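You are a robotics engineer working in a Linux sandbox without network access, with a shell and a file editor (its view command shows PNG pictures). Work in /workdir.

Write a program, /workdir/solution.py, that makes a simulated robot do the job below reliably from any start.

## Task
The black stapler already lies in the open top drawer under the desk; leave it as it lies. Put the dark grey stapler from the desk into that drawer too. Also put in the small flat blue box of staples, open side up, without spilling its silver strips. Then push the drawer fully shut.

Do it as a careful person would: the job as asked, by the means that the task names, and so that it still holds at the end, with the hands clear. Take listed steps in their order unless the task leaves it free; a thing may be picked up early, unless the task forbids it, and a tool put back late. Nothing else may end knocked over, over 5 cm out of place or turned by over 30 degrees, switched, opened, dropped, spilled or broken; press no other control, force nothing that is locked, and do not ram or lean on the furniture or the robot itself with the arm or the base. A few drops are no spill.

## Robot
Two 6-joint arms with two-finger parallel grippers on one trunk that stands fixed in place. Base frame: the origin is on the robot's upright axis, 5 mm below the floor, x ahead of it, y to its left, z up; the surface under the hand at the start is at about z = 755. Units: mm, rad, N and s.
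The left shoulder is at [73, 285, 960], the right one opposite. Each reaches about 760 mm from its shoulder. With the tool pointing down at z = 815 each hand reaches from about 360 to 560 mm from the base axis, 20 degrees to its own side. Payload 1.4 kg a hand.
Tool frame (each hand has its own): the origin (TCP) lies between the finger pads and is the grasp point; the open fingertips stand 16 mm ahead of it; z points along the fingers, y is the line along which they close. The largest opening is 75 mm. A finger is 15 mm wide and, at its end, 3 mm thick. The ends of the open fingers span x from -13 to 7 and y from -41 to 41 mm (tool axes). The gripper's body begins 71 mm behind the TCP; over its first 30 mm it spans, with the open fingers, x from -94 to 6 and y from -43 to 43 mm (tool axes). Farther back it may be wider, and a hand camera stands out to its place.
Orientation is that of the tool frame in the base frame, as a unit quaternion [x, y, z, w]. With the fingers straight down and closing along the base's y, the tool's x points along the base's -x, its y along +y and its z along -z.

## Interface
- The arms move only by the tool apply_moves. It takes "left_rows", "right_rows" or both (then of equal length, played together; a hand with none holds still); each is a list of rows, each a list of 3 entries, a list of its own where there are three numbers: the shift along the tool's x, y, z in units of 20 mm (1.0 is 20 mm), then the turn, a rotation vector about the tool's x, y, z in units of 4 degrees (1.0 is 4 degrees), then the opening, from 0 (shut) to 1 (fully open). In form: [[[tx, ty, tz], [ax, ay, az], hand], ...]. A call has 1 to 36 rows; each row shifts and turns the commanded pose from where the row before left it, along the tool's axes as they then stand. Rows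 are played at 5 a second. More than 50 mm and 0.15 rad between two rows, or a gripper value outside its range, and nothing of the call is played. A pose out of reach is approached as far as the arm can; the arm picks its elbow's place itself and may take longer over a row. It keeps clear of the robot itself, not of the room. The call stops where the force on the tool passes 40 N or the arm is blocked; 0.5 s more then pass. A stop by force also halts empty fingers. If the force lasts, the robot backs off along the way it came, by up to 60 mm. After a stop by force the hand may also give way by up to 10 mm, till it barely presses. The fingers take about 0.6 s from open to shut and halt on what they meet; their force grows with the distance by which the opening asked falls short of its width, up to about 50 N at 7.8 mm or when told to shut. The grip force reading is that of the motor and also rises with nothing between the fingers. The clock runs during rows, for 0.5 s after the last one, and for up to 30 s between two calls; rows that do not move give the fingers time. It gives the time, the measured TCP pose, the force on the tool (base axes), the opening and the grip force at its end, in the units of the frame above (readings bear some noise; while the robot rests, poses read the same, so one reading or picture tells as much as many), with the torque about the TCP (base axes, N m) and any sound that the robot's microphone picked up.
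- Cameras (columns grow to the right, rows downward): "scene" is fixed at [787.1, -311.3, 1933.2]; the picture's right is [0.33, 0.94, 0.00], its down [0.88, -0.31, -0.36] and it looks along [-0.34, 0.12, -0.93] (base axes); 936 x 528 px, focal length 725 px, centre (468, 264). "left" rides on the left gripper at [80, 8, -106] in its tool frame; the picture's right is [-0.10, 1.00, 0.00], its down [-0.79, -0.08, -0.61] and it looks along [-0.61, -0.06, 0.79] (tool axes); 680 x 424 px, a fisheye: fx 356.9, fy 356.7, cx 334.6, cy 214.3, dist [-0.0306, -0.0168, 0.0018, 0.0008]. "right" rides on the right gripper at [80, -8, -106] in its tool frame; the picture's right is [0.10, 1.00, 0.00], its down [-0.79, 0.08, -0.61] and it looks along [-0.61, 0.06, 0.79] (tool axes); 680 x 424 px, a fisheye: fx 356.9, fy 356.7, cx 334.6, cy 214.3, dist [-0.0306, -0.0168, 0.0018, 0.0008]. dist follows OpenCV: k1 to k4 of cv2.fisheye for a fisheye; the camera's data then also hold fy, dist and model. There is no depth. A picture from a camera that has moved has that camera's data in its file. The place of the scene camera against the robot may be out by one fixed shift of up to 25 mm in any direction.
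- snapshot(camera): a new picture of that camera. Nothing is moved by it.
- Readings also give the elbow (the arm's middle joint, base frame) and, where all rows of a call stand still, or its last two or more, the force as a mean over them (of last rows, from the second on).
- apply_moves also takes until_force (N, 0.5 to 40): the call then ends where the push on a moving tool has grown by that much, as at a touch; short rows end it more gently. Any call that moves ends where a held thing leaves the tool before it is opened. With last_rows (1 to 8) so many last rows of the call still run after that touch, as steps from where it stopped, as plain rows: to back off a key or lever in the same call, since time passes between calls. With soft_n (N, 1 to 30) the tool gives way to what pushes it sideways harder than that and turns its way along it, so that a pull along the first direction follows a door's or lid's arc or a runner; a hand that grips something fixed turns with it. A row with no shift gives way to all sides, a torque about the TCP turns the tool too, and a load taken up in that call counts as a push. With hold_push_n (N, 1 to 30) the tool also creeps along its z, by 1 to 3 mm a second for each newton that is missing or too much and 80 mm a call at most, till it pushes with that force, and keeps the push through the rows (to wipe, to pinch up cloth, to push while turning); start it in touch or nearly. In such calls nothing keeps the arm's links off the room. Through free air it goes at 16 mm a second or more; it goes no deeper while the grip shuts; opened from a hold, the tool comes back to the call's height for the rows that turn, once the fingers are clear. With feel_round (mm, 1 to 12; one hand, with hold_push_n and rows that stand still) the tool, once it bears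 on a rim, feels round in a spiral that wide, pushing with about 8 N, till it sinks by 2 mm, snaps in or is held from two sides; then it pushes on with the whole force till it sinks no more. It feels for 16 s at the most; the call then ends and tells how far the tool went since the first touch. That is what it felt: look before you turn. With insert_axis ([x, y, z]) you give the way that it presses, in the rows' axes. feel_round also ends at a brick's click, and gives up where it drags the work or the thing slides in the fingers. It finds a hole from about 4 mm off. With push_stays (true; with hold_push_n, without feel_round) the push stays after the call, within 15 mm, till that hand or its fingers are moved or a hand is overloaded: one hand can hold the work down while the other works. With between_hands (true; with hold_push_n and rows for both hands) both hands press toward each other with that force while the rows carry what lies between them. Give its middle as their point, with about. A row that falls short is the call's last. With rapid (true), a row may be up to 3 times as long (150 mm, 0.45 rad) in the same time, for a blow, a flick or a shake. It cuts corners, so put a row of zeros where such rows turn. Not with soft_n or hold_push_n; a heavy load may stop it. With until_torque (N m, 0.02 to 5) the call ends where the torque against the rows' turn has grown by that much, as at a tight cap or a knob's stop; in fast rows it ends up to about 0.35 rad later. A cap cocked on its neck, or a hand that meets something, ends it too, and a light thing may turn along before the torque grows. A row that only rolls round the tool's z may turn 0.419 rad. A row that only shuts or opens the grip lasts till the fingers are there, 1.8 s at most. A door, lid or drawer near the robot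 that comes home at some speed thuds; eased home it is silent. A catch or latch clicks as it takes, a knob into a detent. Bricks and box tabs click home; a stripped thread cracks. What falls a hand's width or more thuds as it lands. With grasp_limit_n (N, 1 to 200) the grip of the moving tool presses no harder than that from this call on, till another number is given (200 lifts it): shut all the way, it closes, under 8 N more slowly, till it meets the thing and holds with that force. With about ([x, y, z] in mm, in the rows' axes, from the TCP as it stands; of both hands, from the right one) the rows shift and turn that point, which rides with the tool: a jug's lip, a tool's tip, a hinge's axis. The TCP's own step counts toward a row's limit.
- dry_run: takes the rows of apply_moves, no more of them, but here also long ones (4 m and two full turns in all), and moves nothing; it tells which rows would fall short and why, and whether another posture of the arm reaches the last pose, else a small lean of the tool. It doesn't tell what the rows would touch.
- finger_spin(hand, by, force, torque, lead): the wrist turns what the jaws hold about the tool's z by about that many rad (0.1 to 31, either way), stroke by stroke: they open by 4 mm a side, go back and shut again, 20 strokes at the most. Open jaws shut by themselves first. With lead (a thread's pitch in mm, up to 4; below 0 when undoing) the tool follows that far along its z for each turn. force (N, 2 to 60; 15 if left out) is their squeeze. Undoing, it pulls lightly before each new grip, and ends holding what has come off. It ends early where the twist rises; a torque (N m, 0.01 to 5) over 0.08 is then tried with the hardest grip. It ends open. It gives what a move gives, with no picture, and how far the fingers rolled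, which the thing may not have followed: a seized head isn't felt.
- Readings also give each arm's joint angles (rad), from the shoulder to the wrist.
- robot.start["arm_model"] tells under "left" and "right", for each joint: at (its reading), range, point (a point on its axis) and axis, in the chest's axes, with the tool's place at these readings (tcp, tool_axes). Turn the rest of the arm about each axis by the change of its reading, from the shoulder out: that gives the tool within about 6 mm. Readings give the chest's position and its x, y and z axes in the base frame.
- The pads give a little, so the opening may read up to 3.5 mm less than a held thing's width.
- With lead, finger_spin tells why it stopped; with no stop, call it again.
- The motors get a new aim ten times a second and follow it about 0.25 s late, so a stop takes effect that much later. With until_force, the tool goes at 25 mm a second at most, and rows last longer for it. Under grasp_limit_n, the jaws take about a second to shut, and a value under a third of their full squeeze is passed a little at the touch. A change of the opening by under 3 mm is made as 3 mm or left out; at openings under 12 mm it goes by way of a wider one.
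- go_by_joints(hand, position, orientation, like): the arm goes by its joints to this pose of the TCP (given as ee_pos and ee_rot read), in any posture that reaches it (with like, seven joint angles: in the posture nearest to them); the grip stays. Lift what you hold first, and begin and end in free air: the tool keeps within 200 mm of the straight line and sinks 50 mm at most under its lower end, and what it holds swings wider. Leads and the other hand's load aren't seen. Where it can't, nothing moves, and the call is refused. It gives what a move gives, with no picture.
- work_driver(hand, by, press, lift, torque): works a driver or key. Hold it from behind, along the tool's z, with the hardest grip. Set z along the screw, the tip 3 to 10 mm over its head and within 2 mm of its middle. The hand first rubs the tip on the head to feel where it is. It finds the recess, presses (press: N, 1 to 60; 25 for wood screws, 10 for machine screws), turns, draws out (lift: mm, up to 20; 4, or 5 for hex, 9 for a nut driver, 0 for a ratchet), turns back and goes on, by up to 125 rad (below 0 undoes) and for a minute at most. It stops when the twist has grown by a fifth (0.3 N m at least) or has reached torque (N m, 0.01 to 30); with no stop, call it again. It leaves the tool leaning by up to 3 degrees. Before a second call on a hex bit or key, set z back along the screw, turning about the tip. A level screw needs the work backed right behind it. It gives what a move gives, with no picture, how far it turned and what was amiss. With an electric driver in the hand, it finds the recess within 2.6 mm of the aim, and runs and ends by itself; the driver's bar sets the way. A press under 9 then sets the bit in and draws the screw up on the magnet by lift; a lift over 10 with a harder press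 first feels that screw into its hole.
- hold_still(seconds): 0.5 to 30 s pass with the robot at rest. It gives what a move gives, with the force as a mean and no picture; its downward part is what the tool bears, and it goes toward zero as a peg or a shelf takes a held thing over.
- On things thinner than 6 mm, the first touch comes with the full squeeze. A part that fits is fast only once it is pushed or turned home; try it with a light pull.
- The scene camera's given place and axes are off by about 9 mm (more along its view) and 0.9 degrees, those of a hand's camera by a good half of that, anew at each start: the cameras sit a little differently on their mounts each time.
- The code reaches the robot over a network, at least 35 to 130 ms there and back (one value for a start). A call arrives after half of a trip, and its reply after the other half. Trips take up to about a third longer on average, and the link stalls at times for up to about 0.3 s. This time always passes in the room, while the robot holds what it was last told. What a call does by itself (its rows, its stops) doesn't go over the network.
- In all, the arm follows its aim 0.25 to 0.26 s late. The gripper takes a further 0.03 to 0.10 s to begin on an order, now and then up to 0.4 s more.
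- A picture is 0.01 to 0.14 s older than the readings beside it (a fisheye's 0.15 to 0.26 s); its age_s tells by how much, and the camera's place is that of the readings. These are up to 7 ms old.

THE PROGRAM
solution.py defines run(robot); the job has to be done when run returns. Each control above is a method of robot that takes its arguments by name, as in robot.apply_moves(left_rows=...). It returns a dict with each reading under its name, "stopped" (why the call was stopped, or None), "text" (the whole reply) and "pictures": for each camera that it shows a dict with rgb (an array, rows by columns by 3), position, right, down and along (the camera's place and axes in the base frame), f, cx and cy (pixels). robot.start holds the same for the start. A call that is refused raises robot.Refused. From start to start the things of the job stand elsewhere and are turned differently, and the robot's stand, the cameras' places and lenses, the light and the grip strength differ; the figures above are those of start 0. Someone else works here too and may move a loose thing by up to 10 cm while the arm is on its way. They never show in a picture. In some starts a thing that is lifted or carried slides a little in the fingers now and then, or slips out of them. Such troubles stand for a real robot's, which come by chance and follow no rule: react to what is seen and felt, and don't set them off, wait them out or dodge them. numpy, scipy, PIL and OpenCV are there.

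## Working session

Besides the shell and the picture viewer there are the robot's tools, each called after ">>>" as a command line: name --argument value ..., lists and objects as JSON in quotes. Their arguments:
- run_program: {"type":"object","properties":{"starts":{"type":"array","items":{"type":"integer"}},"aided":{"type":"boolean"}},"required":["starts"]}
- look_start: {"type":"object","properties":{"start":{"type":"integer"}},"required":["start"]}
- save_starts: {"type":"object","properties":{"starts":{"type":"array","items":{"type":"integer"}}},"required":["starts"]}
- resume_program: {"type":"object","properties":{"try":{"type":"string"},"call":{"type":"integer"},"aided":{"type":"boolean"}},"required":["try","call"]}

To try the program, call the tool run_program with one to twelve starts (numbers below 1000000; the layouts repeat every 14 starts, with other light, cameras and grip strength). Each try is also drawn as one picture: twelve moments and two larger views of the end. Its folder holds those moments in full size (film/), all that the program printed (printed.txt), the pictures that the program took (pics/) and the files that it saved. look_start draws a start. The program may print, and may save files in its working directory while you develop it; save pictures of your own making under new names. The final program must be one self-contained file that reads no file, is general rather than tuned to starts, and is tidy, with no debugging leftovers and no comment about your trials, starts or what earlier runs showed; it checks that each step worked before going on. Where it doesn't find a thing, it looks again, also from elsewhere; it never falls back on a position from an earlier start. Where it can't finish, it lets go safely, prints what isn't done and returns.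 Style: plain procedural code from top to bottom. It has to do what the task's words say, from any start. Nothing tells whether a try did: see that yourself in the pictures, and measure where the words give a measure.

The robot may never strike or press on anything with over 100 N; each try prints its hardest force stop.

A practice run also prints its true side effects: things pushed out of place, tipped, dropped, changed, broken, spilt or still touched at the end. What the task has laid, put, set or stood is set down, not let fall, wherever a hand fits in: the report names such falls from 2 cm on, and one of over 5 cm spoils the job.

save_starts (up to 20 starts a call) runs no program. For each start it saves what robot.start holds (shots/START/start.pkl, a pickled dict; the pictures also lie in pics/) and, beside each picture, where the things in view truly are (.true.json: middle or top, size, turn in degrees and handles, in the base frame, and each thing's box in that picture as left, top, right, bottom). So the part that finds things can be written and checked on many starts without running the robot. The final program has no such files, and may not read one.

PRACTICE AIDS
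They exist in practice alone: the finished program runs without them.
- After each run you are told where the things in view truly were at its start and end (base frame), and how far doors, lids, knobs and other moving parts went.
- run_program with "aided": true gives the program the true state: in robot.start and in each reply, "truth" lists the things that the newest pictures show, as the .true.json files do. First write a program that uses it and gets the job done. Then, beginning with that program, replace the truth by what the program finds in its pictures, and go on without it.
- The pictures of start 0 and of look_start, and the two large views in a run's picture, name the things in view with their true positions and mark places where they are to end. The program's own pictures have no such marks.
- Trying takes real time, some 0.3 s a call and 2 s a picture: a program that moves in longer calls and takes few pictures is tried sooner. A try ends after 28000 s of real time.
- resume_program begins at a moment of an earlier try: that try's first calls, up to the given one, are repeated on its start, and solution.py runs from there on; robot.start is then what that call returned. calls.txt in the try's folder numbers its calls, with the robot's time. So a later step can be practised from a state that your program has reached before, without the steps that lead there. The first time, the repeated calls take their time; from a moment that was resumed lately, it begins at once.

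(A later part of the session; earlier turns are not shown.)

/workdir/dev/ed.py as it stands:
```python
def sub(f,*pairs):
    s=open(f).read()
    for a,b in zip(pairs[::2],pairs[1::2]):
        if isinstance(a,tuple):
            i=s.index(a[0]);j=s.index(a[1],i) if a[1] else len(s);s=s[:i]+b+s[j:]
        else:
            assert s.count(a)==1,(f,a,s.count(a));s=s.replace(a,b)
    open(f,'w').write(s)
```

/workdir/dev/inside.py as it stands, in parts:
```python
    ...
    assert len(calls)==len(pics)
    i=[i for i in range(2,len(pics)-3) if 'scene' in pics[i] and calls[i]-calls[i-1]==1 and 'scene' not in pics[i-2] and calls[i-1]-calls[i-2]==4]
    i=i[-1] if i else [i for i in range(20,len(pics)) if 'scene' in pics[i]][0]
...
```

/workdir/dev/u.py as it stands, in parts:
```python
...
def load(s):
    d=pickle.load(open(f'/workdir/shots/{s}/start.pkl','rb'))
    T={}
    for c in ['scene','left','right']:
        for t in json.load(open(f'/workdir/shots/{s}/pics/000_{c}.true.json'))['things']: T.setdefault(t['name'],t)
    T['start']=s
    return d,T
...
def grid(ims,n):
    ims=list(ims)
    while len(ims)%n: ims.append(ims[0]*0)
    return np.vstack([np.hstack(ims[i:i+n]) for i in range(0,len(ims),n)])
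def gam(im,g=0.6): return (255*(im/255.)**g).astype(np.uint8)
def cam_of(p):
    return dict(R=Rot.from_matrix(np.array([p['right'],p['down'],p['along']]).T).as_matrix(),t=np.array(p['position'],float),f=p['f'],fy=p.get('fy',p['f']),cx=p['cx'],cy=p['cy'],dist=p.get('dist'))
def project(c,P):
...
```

>>> run_program --starts '[700,701,702,703,704,705,706,707,708,709,710,712]'

```text
start 700: the program ran to its end; ended at 174 s after 92 calls; force stops 0; side effects: none; picture: runs/040_start700/film.png
truly, at the start (base frame, mm): grey stapler middle [236.0, -370.0, 760.0], turned 89.0 degrees; top desk drawer top [525.0, -103.0, 464.0], turned 175.0 degrees; staple box middle [415.0, -361.0, 751.0], turned 175.0 degrees; top drawer middle [527.0, -90.0, 491.0], slid to 341.0 (shut 0.0, open 350.0); grey stapler lever middle [228.0, -370.0, 788.0], turned to -0.0 degrees (shut 0.0, open 10.0); grey stapler magazine middle [240.0, -370.0, 776.0], turned to 0.0 degrees (shut 0.0, open 6.0); grey stapler tray middle [225.0, -370.0, 771.0], slid to 0.2 (shut 0.0, open 82.0); grey stapler release button middle [306.0, -371.0, 759.0], slid to -0.0 (shut 0.0, open 3.0); staple strip middle [389.0, -361.0, 751.0], turned 178.0 degrees; staple strip middle [415.0, -362.0, 751.0], turned 175.0 degrees; staple strip middle [441.0, -363.0, 751.0], turned 172.0 degrees; drawer key middle [388.0, 91.0, 573.0], turned to 0.0 degrees (shut 0.0, open 90.0)
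truly, at the end (base frame, mm): top drawer middle [498.0, -430.0, 491.0], slid to -0.0 (shut 0.0, open 350.0); drawer key middle [359.0, -248.0, 573.0], turned to 0.0 degrees (shut 0.0, open 90.0)
truly, parts that move: top drawer slides from 0 (shut) to 350 (open) mm: 341 at the start, -0 to 341 on the way, -0 at the end; grey stapler lever turns from 0 (shut) to 10 (open) degrees: -0 at the start, -0 to -0 on the way, -0 at the end; grey stapler magazine turns from 0 (shut) to 6 (open) degrees: 0 at the start, 0 to 0 on the way, 0 at the end; grey stapler tray slides from 0 (shut) to 82 (open) mm: 0.2 at the start, 0.2 to 0.2 on the way, 0.2 at the end; grey stapler release button slides from 0 (shut) to 3 (open) mm: -0 at the start, -0 to -0 on the way, -0 at the end; drawer key turns from 0 (shut) to 90 (open) degrees: 0 at the start, 0 to 0 on the way, 0 at the end; black stapler lever turns from 0 (shut) to 12 (open) degrees: -0 at the start, -0 to -0 on the way, -0 at the end; black stapler release button slides from 0 (shut) to 3 (open) mm: -0 at the start, -0 to -0 on the way, -0 at the end
Done: both things are in the drawer and it is shut.

start 701: the program ran to its end; ended at 249 s after 145 calls; force stops 1, the hardest at 40 N; side effects: none; picture: runs/040_start701/film.png
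truly, at the start (base frame, mm): grey stapler middle [278.0, -373.0, 761.0], turned 93.0 degrees; top desk drawer top [518.0, -62.0, 465.0], turned 176.0 degrees; staple box middle [411.0, -320.0, 752.0], turned 176.0 degrees; top drawer middle [520.0, -48.0, 492.0], slid to 341.0 (shut 0.0, open 350.0); grey stapler lever middle [271.0, -373.0, 789.0], turned to -0.0 degrees (shut 0.0, open 10.0); grey stapler magazine middle [282.0, -372.0, 776.0], turned to 0.0 degrees (shut 0.0, open 6.0); grey stapler tray middle [267.0, -373.0, 772.0], slid to 0.2 (shut 0.0, open 82.0); staple strip middle [385.0, -320.0, 752.0], turned 179.0 degrees; staple strip middle [411.0, -321.0, 752.0], turned 176.0 degrees; staple strip middle [437.0, -322.0, 752.0], turned 173.0 degrees; drawer key middle [379.0, 132.0, 574.0], turned to 0.0 degrees (shut 0.0, open 90.0)
truly, at the end (base frame, mm): top drawer middle [495.0, -388.0, 492.0], slid to -0.0 (shut 0.0, open 350.0); desk lamp middle [63.0, -821.0, 973.0], turned -94.0 degrees; drawer key middle [354.0, -208.0, 574.0], turned to 0.0 degrees (shut 0.0, open 90.0)
truly, parts that move: top drawer slides from 0 (shut) to 350 (open) mm: 341 at the start, -0 to 341 on the way, -0 at the end; grey stapler lever turns from 0 (shut) to 10 (open) degrees: -0 at the start, -0 to 9.5 on the way, -0 at the end; grey stapler magazine turns from 0 (shut) to 6 (open) degrees: 0 at the start, 0 to 6.3 on the way, 0 at the end; grey stapler tray slides from 0 (shut) to 82 (open) mm: 0.2 at the start, 0 to 0.2 on the way, 0.2 at the end; drawer key turns from 0 (shut) to 90 (open) degrees: 0 at the start, 0 to 0 on the way, 0 at the end; black stapler lever turns from 0 (shut) to 12 (open) degrees: -0 at the start, -0 to -0 on the way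, -0 at the end; black stapler magazine turns from 0 (shut) to 8 (open) degrees: 0 at the start, 0 to 0 on the way, 0 at the end; black stapler tray slides from 0 (shut) to 82 (open) mm: 0.2 at the start, 0.2 to 0.2 on the way, 0.2 at the end
Done: both things are in the drawer and it is shut.

start 702: the program ran to its end; ended at 145 s after 85 calls; force stops 0; side effects: none; picture: runs/040_start702/film.png
truly, at the start (base frame, mm): grey stapler middle [297.0, -283.0, 773.0], turned 39.0 degrees; top desk drawer top [489.0, -17.0, 477.0], turned -176.0 degrees; staple box middle [418.0, -288.0, 764.0], turned -176.0 degrees; top drawer middle [489.0, -3.0, 504.0], slid to 341.0 (shut 0.0, open 350.0); grey stapler lever middle [292.0, -277.0, 801.0], turned to -0.0 degrees (shut 0.0, open 10.0); grey stapler tray middle [290.0, -274.0, 784.0], slid to 0.2 (shut 0.0, open 82.0); staple strip middle [392.0, -291.0, 764.0], turned -173.0 degrees; staple strip middle [418.0, -289.0, 764.0], turned -176.0 degrees; staple strip middle [444.0, -286.0, 764.0], turned -179.0 degrees; drawer key middle [325.0, 156.0, 586.0], turned to 0.0 degrees (shut 0.0, open 90.0)
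truly, at the end (base frame, mm): top drawer middle [510.0, -343.0, 504.0], slid to -0.0 (shut 0.0, open 350.0); desk lamp middle [141.0, -831.0, 985.0], turned -86.0 degrees
truly, parts that move: top drawer slides from 0 (shut) to 350 (open) mm: 341 at the start, -0 to 341 on the way, -0 at the end; grey stapler lever turns from 0 (shut) to 10 (open) degrees: -0 at the start, -0 to -0 on the way, -0 at the end; grey stapler tray slides from 0 (shut) to 82 (open) mm: 0.2 at the start, 0 to 0.2 on the way, 0 at the end; drawer key turns from 0 (shut) to 90 (open) degrees: 0 at the start, 0 to 0 on the way, 0 at the end; black stapler lever turns from 0 (shut) to 12 (open) degrees: -0 at the start, -0 to -0 on the way, -0 at the end; black stapler tray slides from 0 (shut) to 82 (open) mm: 0.2 at the start, 0.2 to 0.2 on the way, 0.2 at the end; black stapler magazine turns from 0 (shut) to 8 (open) degrees: 0 at the start, 0 to 0 on the way, 0 at the end; middle drawer slides from 0 (shut) to 350 (open) mm: 0 at the start, 0 to 0 on the way, 0 at the end
Done: both things are in the drawer and it is shut.

start 703: the program ran to its end; ended at 168 s after 97 calls; force stops 0; side effects: none; picture: runs/040_start703/film.png
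truly, at the start (base frame, mm): grey stapler middle [286.0, -376.0, 760.0], turned -11.0 degrees; top desk drawer top [534.0, -81.0, 464.0], turned 179.0 degrees; staple box middle [440.0, -345.0, 751.0], turned 179.0 degrees; top drawer middle [535.0, -67.0, 490.0], slid to 341.0 (shut 0.0, open 350.0); grey stapler lever middle [288.0, -369.0, 788.0], turned to -0.0 degrees (shut 0.0, open 10.0); grey stapler tray middle [289.0, -365.0, 771.0], slid to 0.2 (shut 0.0, open 82.0); staple strip middle [414.0, -346.0, 751.0], turned -178.0 degrees; staple strip middle [440.0, -346.0, 751.0], turned 179.0 degrees; staple strip middle [466.0, -345.0, 751.0], turned 176.0 degrees; drawer key middle [385.0, 105.0, 573.0], turned to 0.0 degrees (shut 0.0, open 90.0)
truly, at the end (base frame, mm): top drawer middle [528.0, -408.0, 490.0], slid to -0.0 (shut 0.0, open 350.0); drawer key middle [377.0, -236.0, 573.0], turned to 0.0 degrees (shut 0.0, open 90.0); desk lamp middle [119.0, -863.0, 972.0], turned -91.0 degrees
truly, parts that move: top drawer slides from 0 (shut) to 350 (open) mm: 341 at the start, -0 to 341 on the way, -0 at the end; grey stapler lever turns from 0 (shut) to 10 (open) degrees: -0 at the start, -0 to -0 on the way, -0 at the end; grey stapler tray slides from 0 (shut) to 82 (open) mm: 0.2 at the start, 0 to 0.2 on the way, 0 at the end; drawer key turns from 0 (shut) to 90 (open) degrees: 0 at the start, 0 to 0 on the way, 0 at the end; black stapler lever turns from 0 (shut) to 12 (open) degrees: -0 at the start, -0 to -0 on the way, -0 at the end; black stapler tray slides from 0 (shut) to 82 (open) mm: 0.2 at the start, 0.2 to 0.2 on the way, 0.2 at the end; black stapler magazine turns from 0 (shut) to 8 (open) degrees: 0 at the start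, 0 to 0 on the way, 0 at the end; middle drawer slides from 0 (shut) to 350 (open) mm: 0 at the start, 0 to 0 on the way, 0 at the end
Done: both things are in the drawer and it is shut.

start 704: the program ran to its end; ended at 219 s after 121 calls; force stops 0; side effects: none; picture: runs/040_start704/film.png
truly, at the start (base frame, mm): grey stapler middle [297.0, -256.0, 760.0], turned -8.0 degrees; top desk drawer top [502.0, 41.0, 464.0], turned -176.0 degrees; staple box middle [431.0, -230.0, 751.0], turned -176.0 degrees; top drawer middle [503.0, 55.0, 491.0], slid to 341.0 (shut 0.0, open 350.0); grey stapler lever middle [298.0, -248.0, 788.0], turned to -0.0 degrees (shut 0.0, open 10.0); grey stapler tray middle [299.0, -244.0, 771.0], slid to 0.2 (shut 0.0, open 82.0); staple strip middle [405.0, -233.0, 751.0], turned -173.0 degrees; staple strip middle [431.0, -231.0, 751.0], turned -176.0 degrees; staple strip middle [457.0, -228.0, 751.0], turned -179.0 degrees; drawer key middle [339.0, 214.0, 574.0], turned to 0.0 degrees (shut 0.0, open 90.0)
truly, at the end (base frame, mm): top drawer middle [524.0, -285.0, 491.0], slid to -0.0 (shut 0.0, open 350.0); desk lamp middle [155.0, -773.0, 972.0], turned -86.0 degrees; desk lamp switch middle [229.0, -815.0, 766.0], slid to -0.0 (shut 0.0, open 2.0); desk lamp plug middle [361.0, -875.0, 914.0], turned -176.0 degrees; white box lid middle [584.0, -761.0, 928.0], turned -176.0 degrees; desk lamp cord middle [355.0, -839.0, 788.0]
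truly, parts that move: top drawer slides from 0 (shut) to 350 (open) mm: 341 at the start, -0 to 341 on the way, -0 at the end; grey stapler lever turns from 0 (shut) to 10 (open) degrees: -0 at the start, -0 to -0 on the way, -0 at the end; grey stapler tray slides from 0 (shut) to 82 (open) mm: 0.2 at the start, 0.2 to 0.2 on the way, 0.2 at the end; drawer key turns from 0 (shut) to 90 (open) degrees: 0 at the start, 0 to 0 on the way, 0 at the end; grey stapler release button slides from 0 (shut) to 3 (open) mm: -0 at the start, -0 to -0 on the way, -0 at the end; desk lamp switch slides from 0 (shut) to 2 (open) mm: -0 at the start, -0 to -0 on the way, -0 at the end; black stapler lever turns from 0 (shut) to 12 (open) degrees: -0 at the start, -0 to -0 on the way, -0 at the end; black stapler magazine turns from 0 (shut) to 8 (open) degrees: 0 at the start, 0 to 0 on the way, 0 at the end
Done: both things are in the drawer and it is shut.

start 705: the program ran to its end; ended at 154 s after 86 calls; force stops 0; side effects: none; picture: runs/040_start705/film.png
truly, at the start (base frame, mm): grey stapler middle [219.0, -373.0, 768.0], turned 172.0 degrees; top desk drawer top [463.0, 4.0, 472.0], turned -179.0 degrees; staple box middle [379.0, -263.0, 759.0], turned -179.0 degrees; top drawer middle [464.0, 18.0, 499.0], slid to 341.0 (shut 0.0, open 350.0); staple strip middle [353.0, -266.0, 759.0], turned -176.0 degrees; staple strip middle [379.0, -264.0, 759.0], turned -179.0 degrees; staple strip middle [405.0, -263.0, 759.0], turned 178.0 degrees; grey stapler release button middle [229.0, -304.0, 767.0], slid to -0.0 (shut 0.0, open 3.0); grey stapler lever middle [218.0, -380.0, 796.0], turned to -0.0 degrees (shut 0.0, open 10.0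); drawer key middle [307.0, 184.0, 581.0], turned to 0.0 degrees (shut 0.0, open 90.0)
truly, at the end (base frame, mm): top drawer middle [469.0, -323.0, 499.0], slid to -0.0 (shut 0.0, open 350.0); desk lamp middle [78.0, -793.0, 980.0], turned -89.0 degrees; white box lid middle [507.0, -801.0, 936.0], turned -179.0 degrees; white storage box middle [507.0, -801.0, 852.0], turned -179.0 degrees
truly, parts that move: top drawer slides from 0 (shut) to 350 (open) mm: 341 at the start, -0 to 341.8 on the way, -0 at the end; grey stapler release button slides from 0 (shut) to 3 (open) mm: -0 at the start, -0 to -0 on the way, -0 at the end; grey stapler lever turns from 0 (shut) to 10 (open) degrees: -0 at the start, -0 to 2.7 on the way, -0 at the end; drawer key turns from 0 (shut) to 90 (open) degrees: 0 at the start, 0 to 0 on the way, 0 at the end; black stapler lever turns from 0 (shut) to 12 (open) degrees: -0 at the start, -0 to -0 on the way, -0 at the end; black stapler magazine turns from 0 (shut) to 8 (open) degrees: 0 at the start, 0 to 0 on the way, 0 at the end; black stapler tray slides from 0 (shut) to 82 (open) mm: 0.2 at the start, 0.2 to 0.2 on the way, 0.2 at the end; lock bar slides from 0 (shut) to 6 (open) mm: -0 at the start, -0 to -0 on the way, -0 at the end
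Done: both things are in the drawer and it is shut.

start 706: the program ran to its end; ended at 209 s after 117 calls; force stops 0; side effects: none; picture: runs/040_start706/film.png
truly, at the start (base frame, mm): grey stapler middle [298.0, -267.0, 769.0], turned -171.0 degrees; top desk drawer top [534.0, 45.0, 473.0], turned -176.0 degrees; staple box middle [467.0, -227.0, 760.0], turned -176.0 degrees; top drawer middle [534.0, 59.0, 500.0], slid to 341.0 (shut 0.0, open 350.0); grey stapler lever middle [300.0, -275.0, 797.0], turned to -0.0 degrees (shut 0.0, open 10.0); grey stapler release button middle [288.0, -198.0, 768.0], slid to -0.0 (shut 0.0, open 3.0); staple strip middle [441.0, -231.0, 760.0], turned -173.0 degrees; staple strip middle [467.0, -228.0, 760.0], turned -176.0 degrees; staple strip middle [493.0, -225.0, 760.0], turned -179.0 degrees; drawer key middle [367.0, 215.0, 582.0], turned to 0.0 degrees (shut 0.0, open 90.0)
truly, at the end (base frame, mm): top drawer middle [560.0, -281.0, 500.0], slid to -0.0 (shut 0.0, open 350.0); desk lamp middle [199.0, -775.0, 981.0], turned -86.0 degrees; desk lamp switch middle [275.0, -816.0, 775.0], slid to -0.0 (shut 0.0, open 2.0); invoice top sheet middle [-79.0, -556.0, 753.0], its own corners [[-20.0, -442.0, 753.0], [-166.0, -461.0, 753.0], [-139.0, -669.0, 753.0], [8.0, -650.0, 753.0]], 100% lying open; invoice bottom sheet middle [-84.0, -553.0, 753.0], its own corners [[-27.0, -438.0, 753.0], [-173.0, -461.0, 753.0], [-140.0, -668.0, 753.0], [6.0, -645.0, 753.0]], 100% lying open; desk lamp plug middle [407.0, -874.0, 923.0], turned -176.0 degrees
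truly, parts that move: top drawer slides from 0 (shut) to 350 (open) mm: 341 at the start, -0 to 341 on the way, -0 at the end; grey stapler lever turns from 0 (shut) to 10 (open) degrees: -0 at the start, -0 to -0 on the way, -0 at the end; grey stapler release button slides from 0 (shut) to 3 (open) mm: -0 at the start, -0 to -0 on the way, -0 at the end; drawer key turns from 0 (shut) to 90 (open) degrees: 0 at the start, 0 to 0 on the way, 0 at the end; grey stapler tray slides from 0 (shut) to 82 (open) mm: 0.2 at the start, 0.2 to 0.2 on the way, 0.2 at the end; black stapler lever turns from 0 (shut) to 12 (open) degrees: -0 at the start, -0 to -0 on the way, -0 at the end; black stapler magazine turns from 0 (shut) to 8 (open) degrees: 0 at the start, 0 to 0 on the way, 0 at the end; black stapler tray slides from 0 (shut) to 82 (open) mm: 0.2 at the start, 0.2 to 0.2 on the way, 0.2 at the end
Done: both things are in the drawer and it is shut.

start 707: the program ran to its end; ended at 178 s after 100 calls; force stops 0; side effects: none; picture: runs/040_start707/film.png
truly, at the start (base frame, mm): grey stapler middle [242.0, -441.0, 757.0], turned 54.0 degrees; top desk drawer top [454.0, -93.0, 461.0], turned 174.0 degrees; staple box middle [339.0, -348.0, 748.0], turned 174.0 degrees; top drawer middle [457.0, -80.0, 488.0], slid to 341.0 (shut 0.0, open 350.0); grey stapler lever middle [236.0, -436.0, 785.0], turned to -0.0 degrees (shut 0.0, open 10.0); grey stapler magazine middle [245.0, -443.0, 773.0], turned to 0.0 degrees (shut 0.0, open 6.0); staple strip middle [313.0, -348.0, 748.0], turned 177.0 degrees; grey stapler tray middle [233.0, -434.0, 768.0], slid to 0.2 (shut 0.0, open 82.0); staple strip middle [339.0, -349.0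, 748.0], turned 174.0 degrees; staple strip middle [364.0, -351.0, 748.0], turned 171.0 degrees; drawer key middle [321.0, 104.0, 570.0], turned to 0.0 degrees (shut 0.0, open 90.0)
truly, at the end (base frame, mm): top drawer middle [421.0, -419.0, 488.0], slid to -0.0 (shut 0.0, open 350.0); drawer key middle [285.0, -235.0, 570.0], turned to 0.0 degrees (shut 0.0, open 90.0)
truly, parts that move: top drawer slides from 0 (shut) to 350 (open) mm: 341 at the start, -0 to 341 on the way, -0 at the end; grey stapler lever turns from 0 (shut) to 10 (open) degrees: -0 at the start, -0 to -0 on the way, -0 at the end; grey stapler magazine turns from 0 (shut) to 6 (open) degrees: 0 at the start, 0 to 0 on the way, 0 at the end; grey stapler tray slides from 0 (shut) to 82 (open) mm: 0.2 at the start, 0.2 to 0.2 on the way, 0.2 at the end; drawer key turns from 0 (shut) to 90 (open) degrees: 0 at the start, 0 to 0 on the way, 0 at the end; black stapler lever turns from 0 (shut) to 12 (open) degrees: -0 at the start, -0 to -0 on the way, -0 at the end; middle drawer slides from 0 (shut) to 350 (open) mm: 0 at the start, 0 to 0 on the way, 0 at the end; lock bar slides from 0 (shut) to 6 (open) mm: -0 at the start, -0 to -0 on the way, -0 at the end
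Done: both things are in the drawer and it is shut.

start 708: the program ran to its end; ended at 159 s after 96 calls; force stops 0; side effects: none; picture: runs/040_start708/film.png
truly, at the start (base frame, mm): grey stapler middle [286.0, -449.0, 761.0], turned 47.0 degrees; top desk drawer top [520.0, -52.0, 465.0], turned -179.0 degrees; staple box middle [434.0, -319.0, 752.0], turned -179.0 degrees; top drawer middle [521.0, -38.0, 492.0], slid to 341.0 (shut 0.0, open 350.0); grey stapler lever middle [280.0, -444.0, 789.0], turned to -0.0 degrees (shut 0.0, open 10.0); grey stapler tray middle [277.0, -441.0, 772.0], slid to 0.2 (shut 0.0, open 82.0); grey stapler magazine middle [288.0, -451.0, 777.0], turned to 0.0 degrees (shut 0.0, open 6.0); staple strip middle [408.0, -321.0, 752.0], turned -176.0 degrees; staple strip middle [434.0, -320.0, 752.0], turned -179.0 degrees; grey stapler release button middle [337.0, -496.0, 761.0], slid to -0.0 (shut 0.0, open 3.0); staple strip middle [460.0, -318.0, 752.0], turned 178.0 degrees; drawer key middle [365.0, 129.0, 574.0], turned to 0.0 degrees (shut 0.0, open 90.0)
truly, at the end (base frame, mm): top drawer middle [524.0, -379.0, 492.0], slid to -0.0 (shut 0.0, open 350.0); desk lamp middle [130.0, -847.0, 973.0], turned -89.0 degrees
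truly, parts that move: top drawer slides from 0 (shut) to 350 (open) mm: 341 at the start, -0 to 341.2 on the way, -0 at the end; grey stapler lever turns from 0 (shut) to 10 (open) degrees: -0 at the start, -0 to -0 on the way, -0 at the end; grey stapler tray slides from 0 (shut) to 82 (open) mm: 0.2 at the start, 0 to 0.2 on the way, 0 at the end; grey stapler magazine turns from 0 (shut) to 6 (open) degrees: 0 at the start, 0 to 0 on the way, 0 at the end; grey stapler release button slides from 0 (shut) to 3 (open) mm: -0 at the start, -0 to -0 on the way, -0 at the end; drawer key turns from 0 (shut) to 90 (open) degrees: 0 at the start, 0 to 0 on the way, 0 at the end; black stapler lever turns from 0 (shut) to 12 (open) degrees: -0 at the start, -0 to -0 on the way, -0 at the end; black stapler tray slides from 0 (shut) to 82 (open) mm: 0.2 at the start, 0.2 to 0.2 on the way, 0.2 at the end
Done: both things are in the drawer and it is shut.

start 709: the program ran to its end; ended at 167 s after 96 calls; force stops 0; side effects: none; picture: runs/040_start709/film.png
truly, at the start (base frame, mm): grey stapler middle [301.0, -486.0, 762.0], turned -21.0 degrees; top desk drawer top [528.0, -105.0, 466.0], turned 175.0 degrees; staple box middle [415.0, -361.0, 753.0], turned 175.0 degrees; top drawer middle [530.0, -91.0, 493.0], slid to 341.0 (shut 0.0, open 350.0); staple strip middle [389.0, -361.0, 753.0], turned 178.0 degrees; grey stapler lever middle [304.0, -479.0, 790.0], turned to -0.0 degrees (shut 0.0, open 10.0); staple strip middle [415.0, -362.0, 753.0], turned 175.0 degrees; grey stapler tray middle [305.0, -476.0, 773.0], slid to 0.2 (shut 0.0, open 82.0); grey stapler magazine middle [300.0, -489.0, 777.0], turned to 0.0 degrees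 (shut 0.0, open 6.0); staple strip middle [441.0, -364.0, 753.0], turned 172.0 degrees; drawer key middle [392.0, 91.0, 575.0], turned to 0.0 degrees (shut 0.0, open 90.0)
truly, at the end (base frame, mm): top drawer middle [498.0, -431.0, 493.0], slid to -0.0 (shut 0.0, open 350.0); drawer key middle [361.0, -248.0, 575.0], turned to 0.0 degrees (shut 0.0, open 90.0)
truly, parts that move: top drawer slides from 0 (shut) to 350 (open) mm: 341 at the start, 0 to 341 on the way, -0 at the end; grey stapler lever turns from 0 (shut) to 10 (open) degrees: -0 at the start, -0 to -0 on the way, -0 at the end; grey stapler tray slides from 0 (shut) to 82 (open) mm: 0.2 at the start, 0 to 0.2 on the way, 0 at the end; grey stapler magazine turns from 0 (shut) to 6 (open) degrees: 0 at the start, 0 to 0 on the way, 0 at the end; drawer key turns from 0 (shut) to 90 (open) degrees: 0 at the start, 0 to 0 on the way, 0 at the end; black stapler lever turns from 0 (shut) to 12 (open) degrees: -0 at the start, -0 to -0 on the way, -0 at the end; middle drawer slides from 0 (shut) to 350 (open) mm: 0 at the start, 0 to 0 on the way, 0 at the end; lock bar slides from 0 (shut) to 6 (open) mm: -0 at the start, -0 to -0 on the way, -0 at the end
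Done: both things are in the drawer and it is shut.

start 710: the program ran to its end; ended at 163 s after 95 calls; force stops 0; side effects: none; picture: runs/040_start710/film.png
truly, at the start (base frame, mm): grey stapler middle [297.0, -465.0, 756.0], turned 115.0 degrees; top desk drawer top [518.0, -81.0, 460.0], turned 177.0 degrees; staple box middle [415.0, -342.0, 747.0], turned 177.0 degrees; top drawer middle [520.0, -68.0, 487.0], slid to 341.0 (shut 0.0, open 350.0); grey stapler lever middle [290.0, -468.0, 784.0], turned to -0.0 degrees (shut 0.0, open 10.0); grey stapler magazine middle [300.0, -464.0, 772.0], turned to 0.0 degrees (shut 0.0, open 6.0); grey stapler tray middle [287.0, -470.0, 767.0], slid to 0.2 (shut 0.0, open 82.0); grey stapler release button middle [361.0, -436.0, 755.0], slid to -0.0 (shut 0.0, open 3.0); staple strip middle [389.0, -342.0, 747.0], turned 180.0 degrees; staple strip middle [415.0, -343.0, 747.0], turned 177.0 degrees; staple strip middle [441.0, -343.0, 747.0], turned 174.0 degrees; drawer key middle [376.0, 110.0, 569.0], turned to 0.0 degrees (shut 0.0, open 90.0)
truly, at the end (base frame, mm): top drawer middle [500.0, -408.0, 487.0], slid to -0.0 (shut 0.0, open 350.0); drawer key middle [356.0, -231.0, 569.0], turned to 0.0 degrees (shut 0.0, open 90.0)
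truly, parts that move: top drawer slides from 0 (shut) to 350 (open) mm: 341 at the start, -0 to 341 on the way, -0 at the end; grey stapler lever turns from 0 (shut) to 10 (open) degrees: -0 at the start, -0 to -0 on the way, -0 at the end; grey stapler magazine turns from 0 (shut) to 6 (open) degrees: 0 at the start, 0 to 0 on the way, 0 at the end; grey stapler tray slides from 0 (shut) to 82 (open) mm: 0.2 at the start, 0 to 0.2 on the way, 0 at the end; grey stapler release button slides from 0 (shut) to 3 (open) mm: -0 at the start, -0 to -0 on the way, -0 at the end; drawer key turns from 0 (shut) to 90 (open) degrees: 0 at the start, 0 to 0 on the way, 0 at the end; black stapler lever turns from 0 (shut) to 12 (open) degrees: -0 at the start, -0 to -0 on the way, -0 at the end; black stapler tray slides from 0 (shut) to 82 (open) mm: 0.2 at the start, 0.2 to 0.2 on the way, 0.2 at the end
Done: both things are in the drawer and it is shut.

start 712: the program ran to its end; ended at 167 s after 97 calls; force stops 0; side effects: none; picture: runs/040_start712/film.png
truly, at the start (base frame, mm): grey stapler middle [379.0, -275.0, 772.0], turned -141.0 degrees; top desk drawer top [380.0, 137.0, 476.0], turned -141.0 degrees; staple box middle [481.0, -125.0, 763.0], turned -141.0 degrees; top drawer middle [372.0, 148.0, 503.0], slid to 341.0 (shut 0.0, open 350.0); grey stapler release button middle [335.0, -221.0, 772.0], slid to -0.0 (shut 0.0, open 3.0); grey stapler lever middle [384.0, -281.0, 800.0], turned to -0.0 degrees (shut 0.0, open 10.0); staple strip middle [462.0, -143.0, 763.0], turned -138.0 degrees; staple strip middle [482.0, -126.0, 763.0], turned -141.0 degrees; staple strip middle [501.0, -108.0, 763.0], turned -144.0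 degrees; drawer key middle [146.0, 180.0, 585.0], turned to 0.0 degrees (shut 0.0, open 90.0); black stapler lever middle [450.0, 166.0, 518.0], turned to -0.0 degrees (shut 0.0, open 12.0)
truly, at the end (base frame, mm): top drawer middle [589.0, -116.0, 503.0], slid to -0.0 (shut 0.0, open 350.0); invoice top sheet middle [221.0, -707.0, 757.0], its own corners [[205.0, -579.0, 757.0], [96.0, -679.0, 757.0], [238.0, -834.0, 757.0], [347.0, -735.0, 757.0]], 100% lying open; invoice bottom sheet middle [216.0, -707.0, 756.0], its own corners [[197.0, -580.0, 756.0], [90.0, -683.0, 756.0], [236.0, -834.0, 756.0], [343.0, -731.0, 756.0]], 100% lying open; desk lamp middle [575.0, -727.0, 984.0], turned -51.0 degrees
truly, parts that move: top drawer slides from 0 (shut) to 350 (open) mm: 341 at the start, 0 to 341 on the way, -0 at the end; grey stapler release button slides from 0 (shut) to 3 (open) mm: -0 at the start, -0 to -0 on the way, -0 at the end; grey stapler lever turns from 0 (shut) to 10 (open) degrees: -0 at the start, -0 to -0 on the way, -0 at the end; drawer key turns from 0 (shut) to 90 (open) degrees: 0 at the start, 0 to 0 on the way, 0 at the end; black stapler lever turns from 0 (shut) to 12 (open) degrees: -0 at the start, -0 to -0 on the way, -0 at the end; lock bar slides from 0 (shut) to 6 (open) mm: -0 at the start, -0 to -0 on the way, -0 at the end; black stapler tray slides from 0 (shut) to 82 (open) mm: 0.2 at the start, 0.2 to 0.2 on the way, 0.2 at the end; black stapler magazine turns from 0 (shut) to 8 (open) degrees: 0 at the start, 0 to 0 on the way, 0 at the end
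Done: both things are in the drawer and it is shut.
```

```bash
cd /workdir/dev; export OMP_NUM_THREADS=1; python3 - <<'E'
from ed import sub
sub('inside.py',"calls[i-1]-calls[i-2]==4]","calls[i-1]-calls[i-2]>=7 and 'scene' not in pics[i-1] and 'scene' not in pics[i-3] and calls[i-2]-calls[i-3]<=7 and calls[i]>50 and 'scene' not in pics[i-4]]")
E
python3 inside.py 040; python3 -c "
import cv2;im=cv2.imread('inside_040.png');cv2.imwrite('inside_040s.png',cv2.resize(im,None,fx=.8,fy=.8,interpolation=cv2.INTER_AREA))"; awk '{printf "%s:%s%s ", $1,$2,substr($4,1,1)}' ../runs/040_start701/calls.txt | cut -c1-1000; echo; grep -v "apply_moves$\|snapshot$" ../runs/040_start701/calls.txt | head -3; ls ../runs/040_start701/pics | grep png | head -34 | tr '\n' ' ' | sed 's/.png//g'
```

```text
1:1.5s 2:2.2s 3:2.9s 4:4.5s 5:7.3s 6:12.4a 7:16.6a 8:16.7s 9:18.4s 10:20.1s 11:30.7a 12:30.8s 13:33.0a 14:33.1s 15:35.1a 16:35.3s 17:38.1a 18:39.5a 19:40.4a 20:41.4a 21:42.2a 22:44.2a 23:46.0a 24:46.0s 25:53.0a 26:53.1s 27:54.7a 28:56.0a 29:57.0a 30:58.0a 31:58.8a 32:60.0a 33:61.4a 34:63.1a 35:63.2s 36:71.0a 37:71.1s 38:77.2a 39:77.3s 40:79.0a 41:79.0s 42:80.7a 43:82.4a 44:83.8a 45:84.8a 46:85.8a 47:86.6a 48:88.7a 49:91.1a 50:91.2s 51:95.3a 52:95.4s 53:96.9a 54:98.3a 55:99.3a 56:100.2a 57:101.2a 58:102.2a 59:103.2a 60:104.2a 61:104.9a 62:106.1a 63:107.5a 64:109.3a 65:109.3s 66:116.8a 67:116.9s 68:123.1a 69:123.1s 70:128.9a 71:129.0s 72:131.7a 73:133.1a 74:134.1a 75:135.1a 76:135.9a 77:138.1a 78:139.8a 79:139.9s 80:149.8a 81:152.2a 82:152.3s 83:154.7a 84:154.7s 85:157.1a 86:158.5a 87:159.5a 88:160.4a 89:161.4a 90:162.2a 91:163.4a 92:164.8a 93:166.5a 94:166.6s 95:172.2a 96:172.2s 97:174.2a 98:174.3s 99:176.1a 100:176.2s 101:177.7a 102:178.9a 103:179.9a 104:180.9a 105:181.9a 106:182.8a 10

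000_left 000_right 000_scene 001_right 002_left 003_scene 004_right 005_left 009_scene 010_scene 011_scene 014_right 016_right 018_right 028_right 031_right 041_right 044_right 047_right 049_right 060_right 063_right 078_right 081_right 084_right 086_right 096_right 100_right 102_right 113_right 116_right 118_right 120_right 130_right 
```

View /workdir/dev/inside_040s.png

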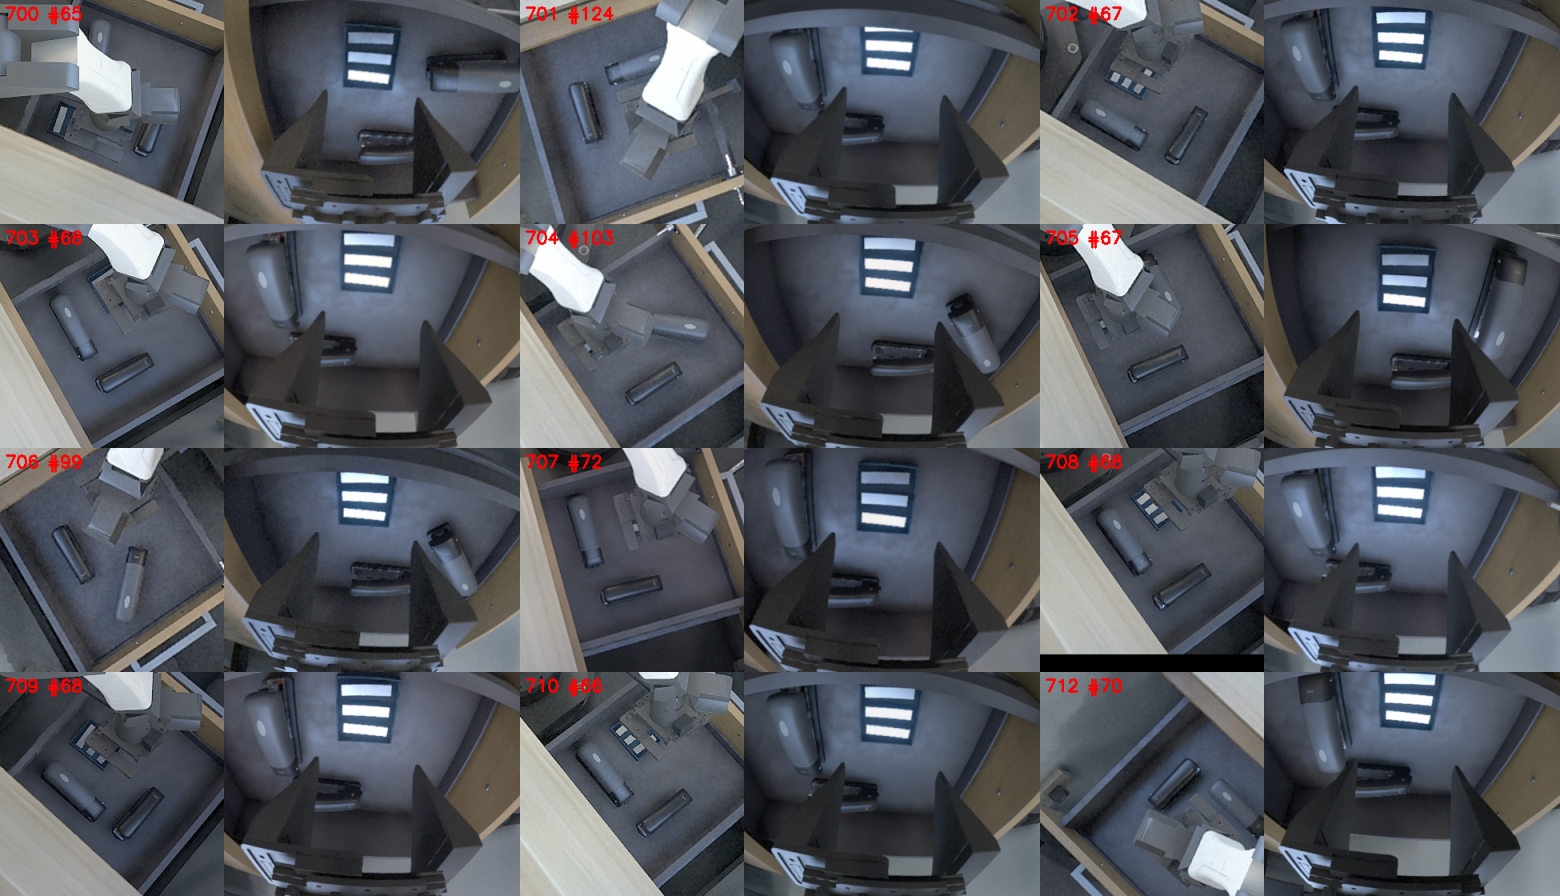

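```bash
cd /workdir/dev; python3 - <<'E'
from u import *
fs='018 028 031 041 049 060 063 078 086 096 100 102'.split();ims=[]
for f in fs:
    im=cv2.resize(gam(cv2.imread(f'../runs/040_start701/pics/{f}_right.png'),.75),(340,212),interpolation=cv2.INTER_AREA)
    p=json.load(open(f'../runs/040_start701/pics/{f}_right.json'))['position']
    cv2.putText(im,'%s %d %d %d'%(f,*p),(6,205),0,.55,(0,0,255),2);ims.append(im)
cv2.imwrite('v701.png',grid(ims,4))
E
ls ../runs/040_start701; cat ../runs/040_start701/printed.txt
```

```text
calls.txt
film
film.png
pics
printed.txt
solution.py
Done: both things are in the drawer and it is shut.
```

View /workdir/dev/v701.png

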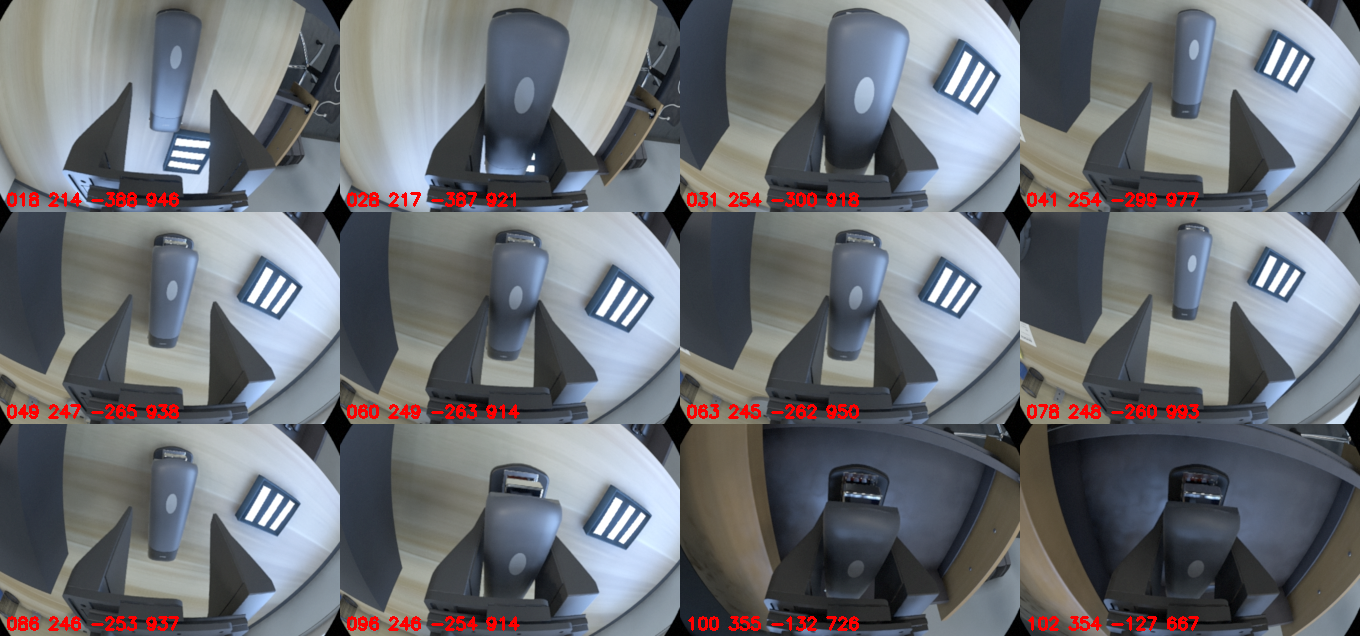

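```bash
cd /workdir; cat > solution.py <<'E'
def run(robot):
    s = robot.start
    print(s.get("stopped"), s.get("right_force"), s.get("right_finger_gap"), s.get("right_ee_pos"), s.get("heard"))
E
```

```text
(no output)
```

>>> resume_program --try "040_start701" --call 49

```text
start 701: the program ran to its end; ended at 91 s after 0 calls; force stops 0; side effects: grey stapler lever is still touched; picture: runs/041_start701/film.png
truly, at the start (base frame, mm): grey stapler middle [278.0, -373.0, 761.0], turned 93.0 degrees; top desk drawer top [518.0, -62.0, 465.0], turned 176.0 degrees; staple box middle [411.0, -320.0, 752.0], turned 176.0 degrees; top drawer middle [520.0, -48.0, 492.0], slid to 341.0 (shut 0.0, open 350.0); grey stapler lever middle [271.0, -373.0, 789.0], turned to -0.0 degrees (shut 0.0, open 10.0); grey stapler magazine middle [282.0, -372.0, 776.0], turned to 0.0 degrees (shut 0.0, open 6.0); grey stapler tray middle [267.0, -373.0, 772.0], slid to 0.2 (shut 0.0, open 82.0); staple strip middle [385.0, -320.0, 752.0], turned 179.0 degrees; staple strip middle [411.0, -321.0, 752.0], turned 176.0 degrees; staple strip middle [437.0, -322.0, 752.0], turned 173.0 degrees; drawer key middle [379.0, 132.0, 574.0], turned to 0.0 degrees (shut 0.0, open 90.0)
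truly, at the end (base frame, mm): grey stapler middle [275.0, -356.0, 761.0], turned 9.0 degrees; top desk drawer top [518.0, -62.0, 465.0], turned 176.0 degrees; staple box middle [411.0, -320.0, 752.0], turned 176.0 degrees; top drawer middle [520.0, -48.0, 492.0], slid to 341.0 (shut 0.0, open 350.0); grey stapler lever middle [274.0, -349.0, 789.0], turned to -0.0 degrees (shut 0.0, open 10.0); grey stapler tray middle [273.0, -345.0, 772.0], slid to 0.0 (shut 0.0, open 82.0); grey stapler magazine middle [275.0, -360.0, 777.0], turned to 0.0 degrees (shut 0.0, open 6.0); staple strip middle [385.0, -320.0, 752.0], turned 179.0 degrees; staple strip middle [411.0, -321.0, 752.0], turned 176.0 degrees; staple strip middle [437.0, -322.0, 752.0], turned 173.0 degrees
truly, parts that move: top drawer slides from 0 (shut) to 350 (open) mm: 341 at the start, 341 to 341 on the way, 341 at the end; grey stapler lever turns from 0 (shut) to 10 (open) degrees: -0 at the start, -0 to -0 on the way, -0 at the end; grey stapler magazine turns from 0 (shut) to 6 (open) degrees: 0 at the start, 0 to 0 on the way, 0 at the end; grey stapler tray slides from 0 (shut) to 82 (open) mm: 0.2 at the start, 0 to 0.2 on the way, 0 at the end; drawer key turns from 0 (shut) to 90 (open) degrees: 0 at the start, 0 to 0 on the way, 0 at the end
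None [-1.8, -1.2, 0.0] 38.9 [270.6, -337.4, 804.6] None
```

```bash
cd /workdir; cp dev/final_039.py solution.py; md5sum solution.py
```

```text
9a8fd245d6a11a33cfb4c177d67c9ebc  solution.py
```

```bash
cd /workdir; cat > solution.py <<'E'
def run(robot):
    s = robot.start
    for k in range(7):
        print(s.get("stopped"), s.get("right_force"), s.get("right_ee_pos")[2], s.get("heard"), end=" | ")
        if s.get("stopped"):
            break
        s = robot.apply_moves(right_rows=[[[0, 0, 0.125], [0, 0, 0], 0]] * 2)
E
cd dev; export OMP_NUM_THREADS=1; cat > t.py <<'E'
from u import *
import glob,re
free=[];last=[]
for f in sorted(glob.glob('../runs/0[2-3]*/out.txt')):
    ns=[int(m) for m in re.findall(r'^(\d+) touch_down',open(f).read(),re.M)]
    if not ns:continue
    L=pickle.load(open(f[:-7]+'log.pkl','rb'))
    for n in ns:
        h=[k for k in L[n][1] if 'rows' in k][0][:-5];i=n-1
        def isn(i):
            r=L[i][1].get(h+'_rows');return r and len(r)==2 and abs(np.linalg.norm(r[0][0])-.125)<1e-3
        while isn(i):i-=1
        j=i
        while L[j][0]!='apply_moves':j-=1
        R=[L[j][2]]+[L[k][2] for k in range(i+1,n)]
        if len(R)<2:continue
        F=np.array([r[h+'_force'][2] for r in R]);z=np.array([r[h+'_ee_pos'][2] for r in R]);F-=F[0]
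        free+=list(F[1:][z[1:]>z[-1]+4]);last.append(F[-1])
print(len(free),np.percentile(free,(0,50,95,99,100)),len(last),np.percentile(last,(0,5,50,95,100)))
E
python3 t.py
```

```text
49 [-4.3  -0.2   4.04  8.26 10.9 ] 101 [-5.5 -1.2  3.7  9.2 12.4]
```

>>> resume_program --try "040_start701" --call 54

```text
start 701: the program ran to its end; ended at 106 s after 7 calls; force stops 0; side effects: grey stapler lever is still touched; picture: runs/042_start701/film.png
truly, at the start (base frame, mm): grey stapler middle [278.0, -373.0, 761.0], turned 93.0 degrees; top desk drawer top [518.0, -62.0, 465.0], turned 176.0 degrees; staple box middle [411.0, -320.0, 752.0], turned 176.0 degrees; top drawer middle [520.0, -48.0, 492.0], slid to 341.0 (shut 0.0, open 350.0); grey stapler lever middle [271.0, -373.0, 789.0], turned to -0.0 degrees (shut 0.0, open 10.0); grey stapler magazine middle [282.0, -372.0, 776.0], turned to 0.0 degrees (shut 0.0, open 6.0); grey stapler tray middle [267.0, -373.0, 772.0], slid to 0.2 (shut 0.0, open 82.0); staple strip middle [385.0, -320.0, 752.0], turned 179.0 degrees; staple strip middle [411.0, -321.0, 752.0], turned 176.0 degrees; staple strip middle [437.0, -322.0, 752.0], turned 173.0 degrees; drawer key middle [379.0, 132.0, 574.0], turned to 0.0 degrees (shut 0.0, open 90.0)
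truly, at the end (base frame, mm): grey stapler middle [267.0, -345.0, 761.0], turned 17.0 degrees; top desk drawer top [518.0, -62.0, 465.0], turned 176.0 degrees; staple box middle [411.0, -320.0, 752.0], turned 176.0 degrees; top drawer middle [520.0, -48.0, 492.0], slid to 341.0 (shut 0.0, open 350.0); grey stapler lever middle [264.0, -336.0, 778.0], turned to 9.5 degrees (shut 0.0, open 10.0); staple strip middle [385.0, -320.0, 752.0], turned 179.0 degrees; staple strip middle [411.0, -321.0, 752.0], turned 176.0 degrees; staple strip middle [437.0, -322.0, 752.0], turned 173.0 degrees
truly, parts that move: top drawer slides from 0 (shut) to 350 (open) mm: 341 at the start, 341 to 341 on the way, 341 at the end; grey stapler lever turns from 0 (shut) to 10 (open) degrees: -0 at the start, -0 to 9.5 on the way, 9.5 at the end; grey stapler magazine turns from 0 (shut) to 6 (open) degrees: 0 at the start, 0 to 0 on the way, 0 at the end; grey stapler tray slides from 0 (shut) to 82 (open) mm: 0.2 at the start, 0 to 0.2 on the way, 0.1 at the end; drawer key turns from 0 (shut) to 90 (open) degrees: 0 at the start, 0 to 0 on the way, 0 at the end
None [-0.9, -1.0, 4.6] 811.0 None | None [0.0, -0.4, 6.8] 807.9 click | None [-0.5, -0.9, 8.2] 804.5 thud | None [-3.2, -1.9, 14.4] 804.2 None | None [-2.7, -2.6, 21.5] 804.0 None | None [-4.2, -1.8, 26.5] 803.8 None | None [-5.6, -2.1, 31.5] 801.7 None |
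```

```bash
cd /workdir; cp dev/final_039.py solution.py; md5sum solution.py
```

```text
9a8fd245d6a11a33cfb4c177d67c9ebc  solution.py
```

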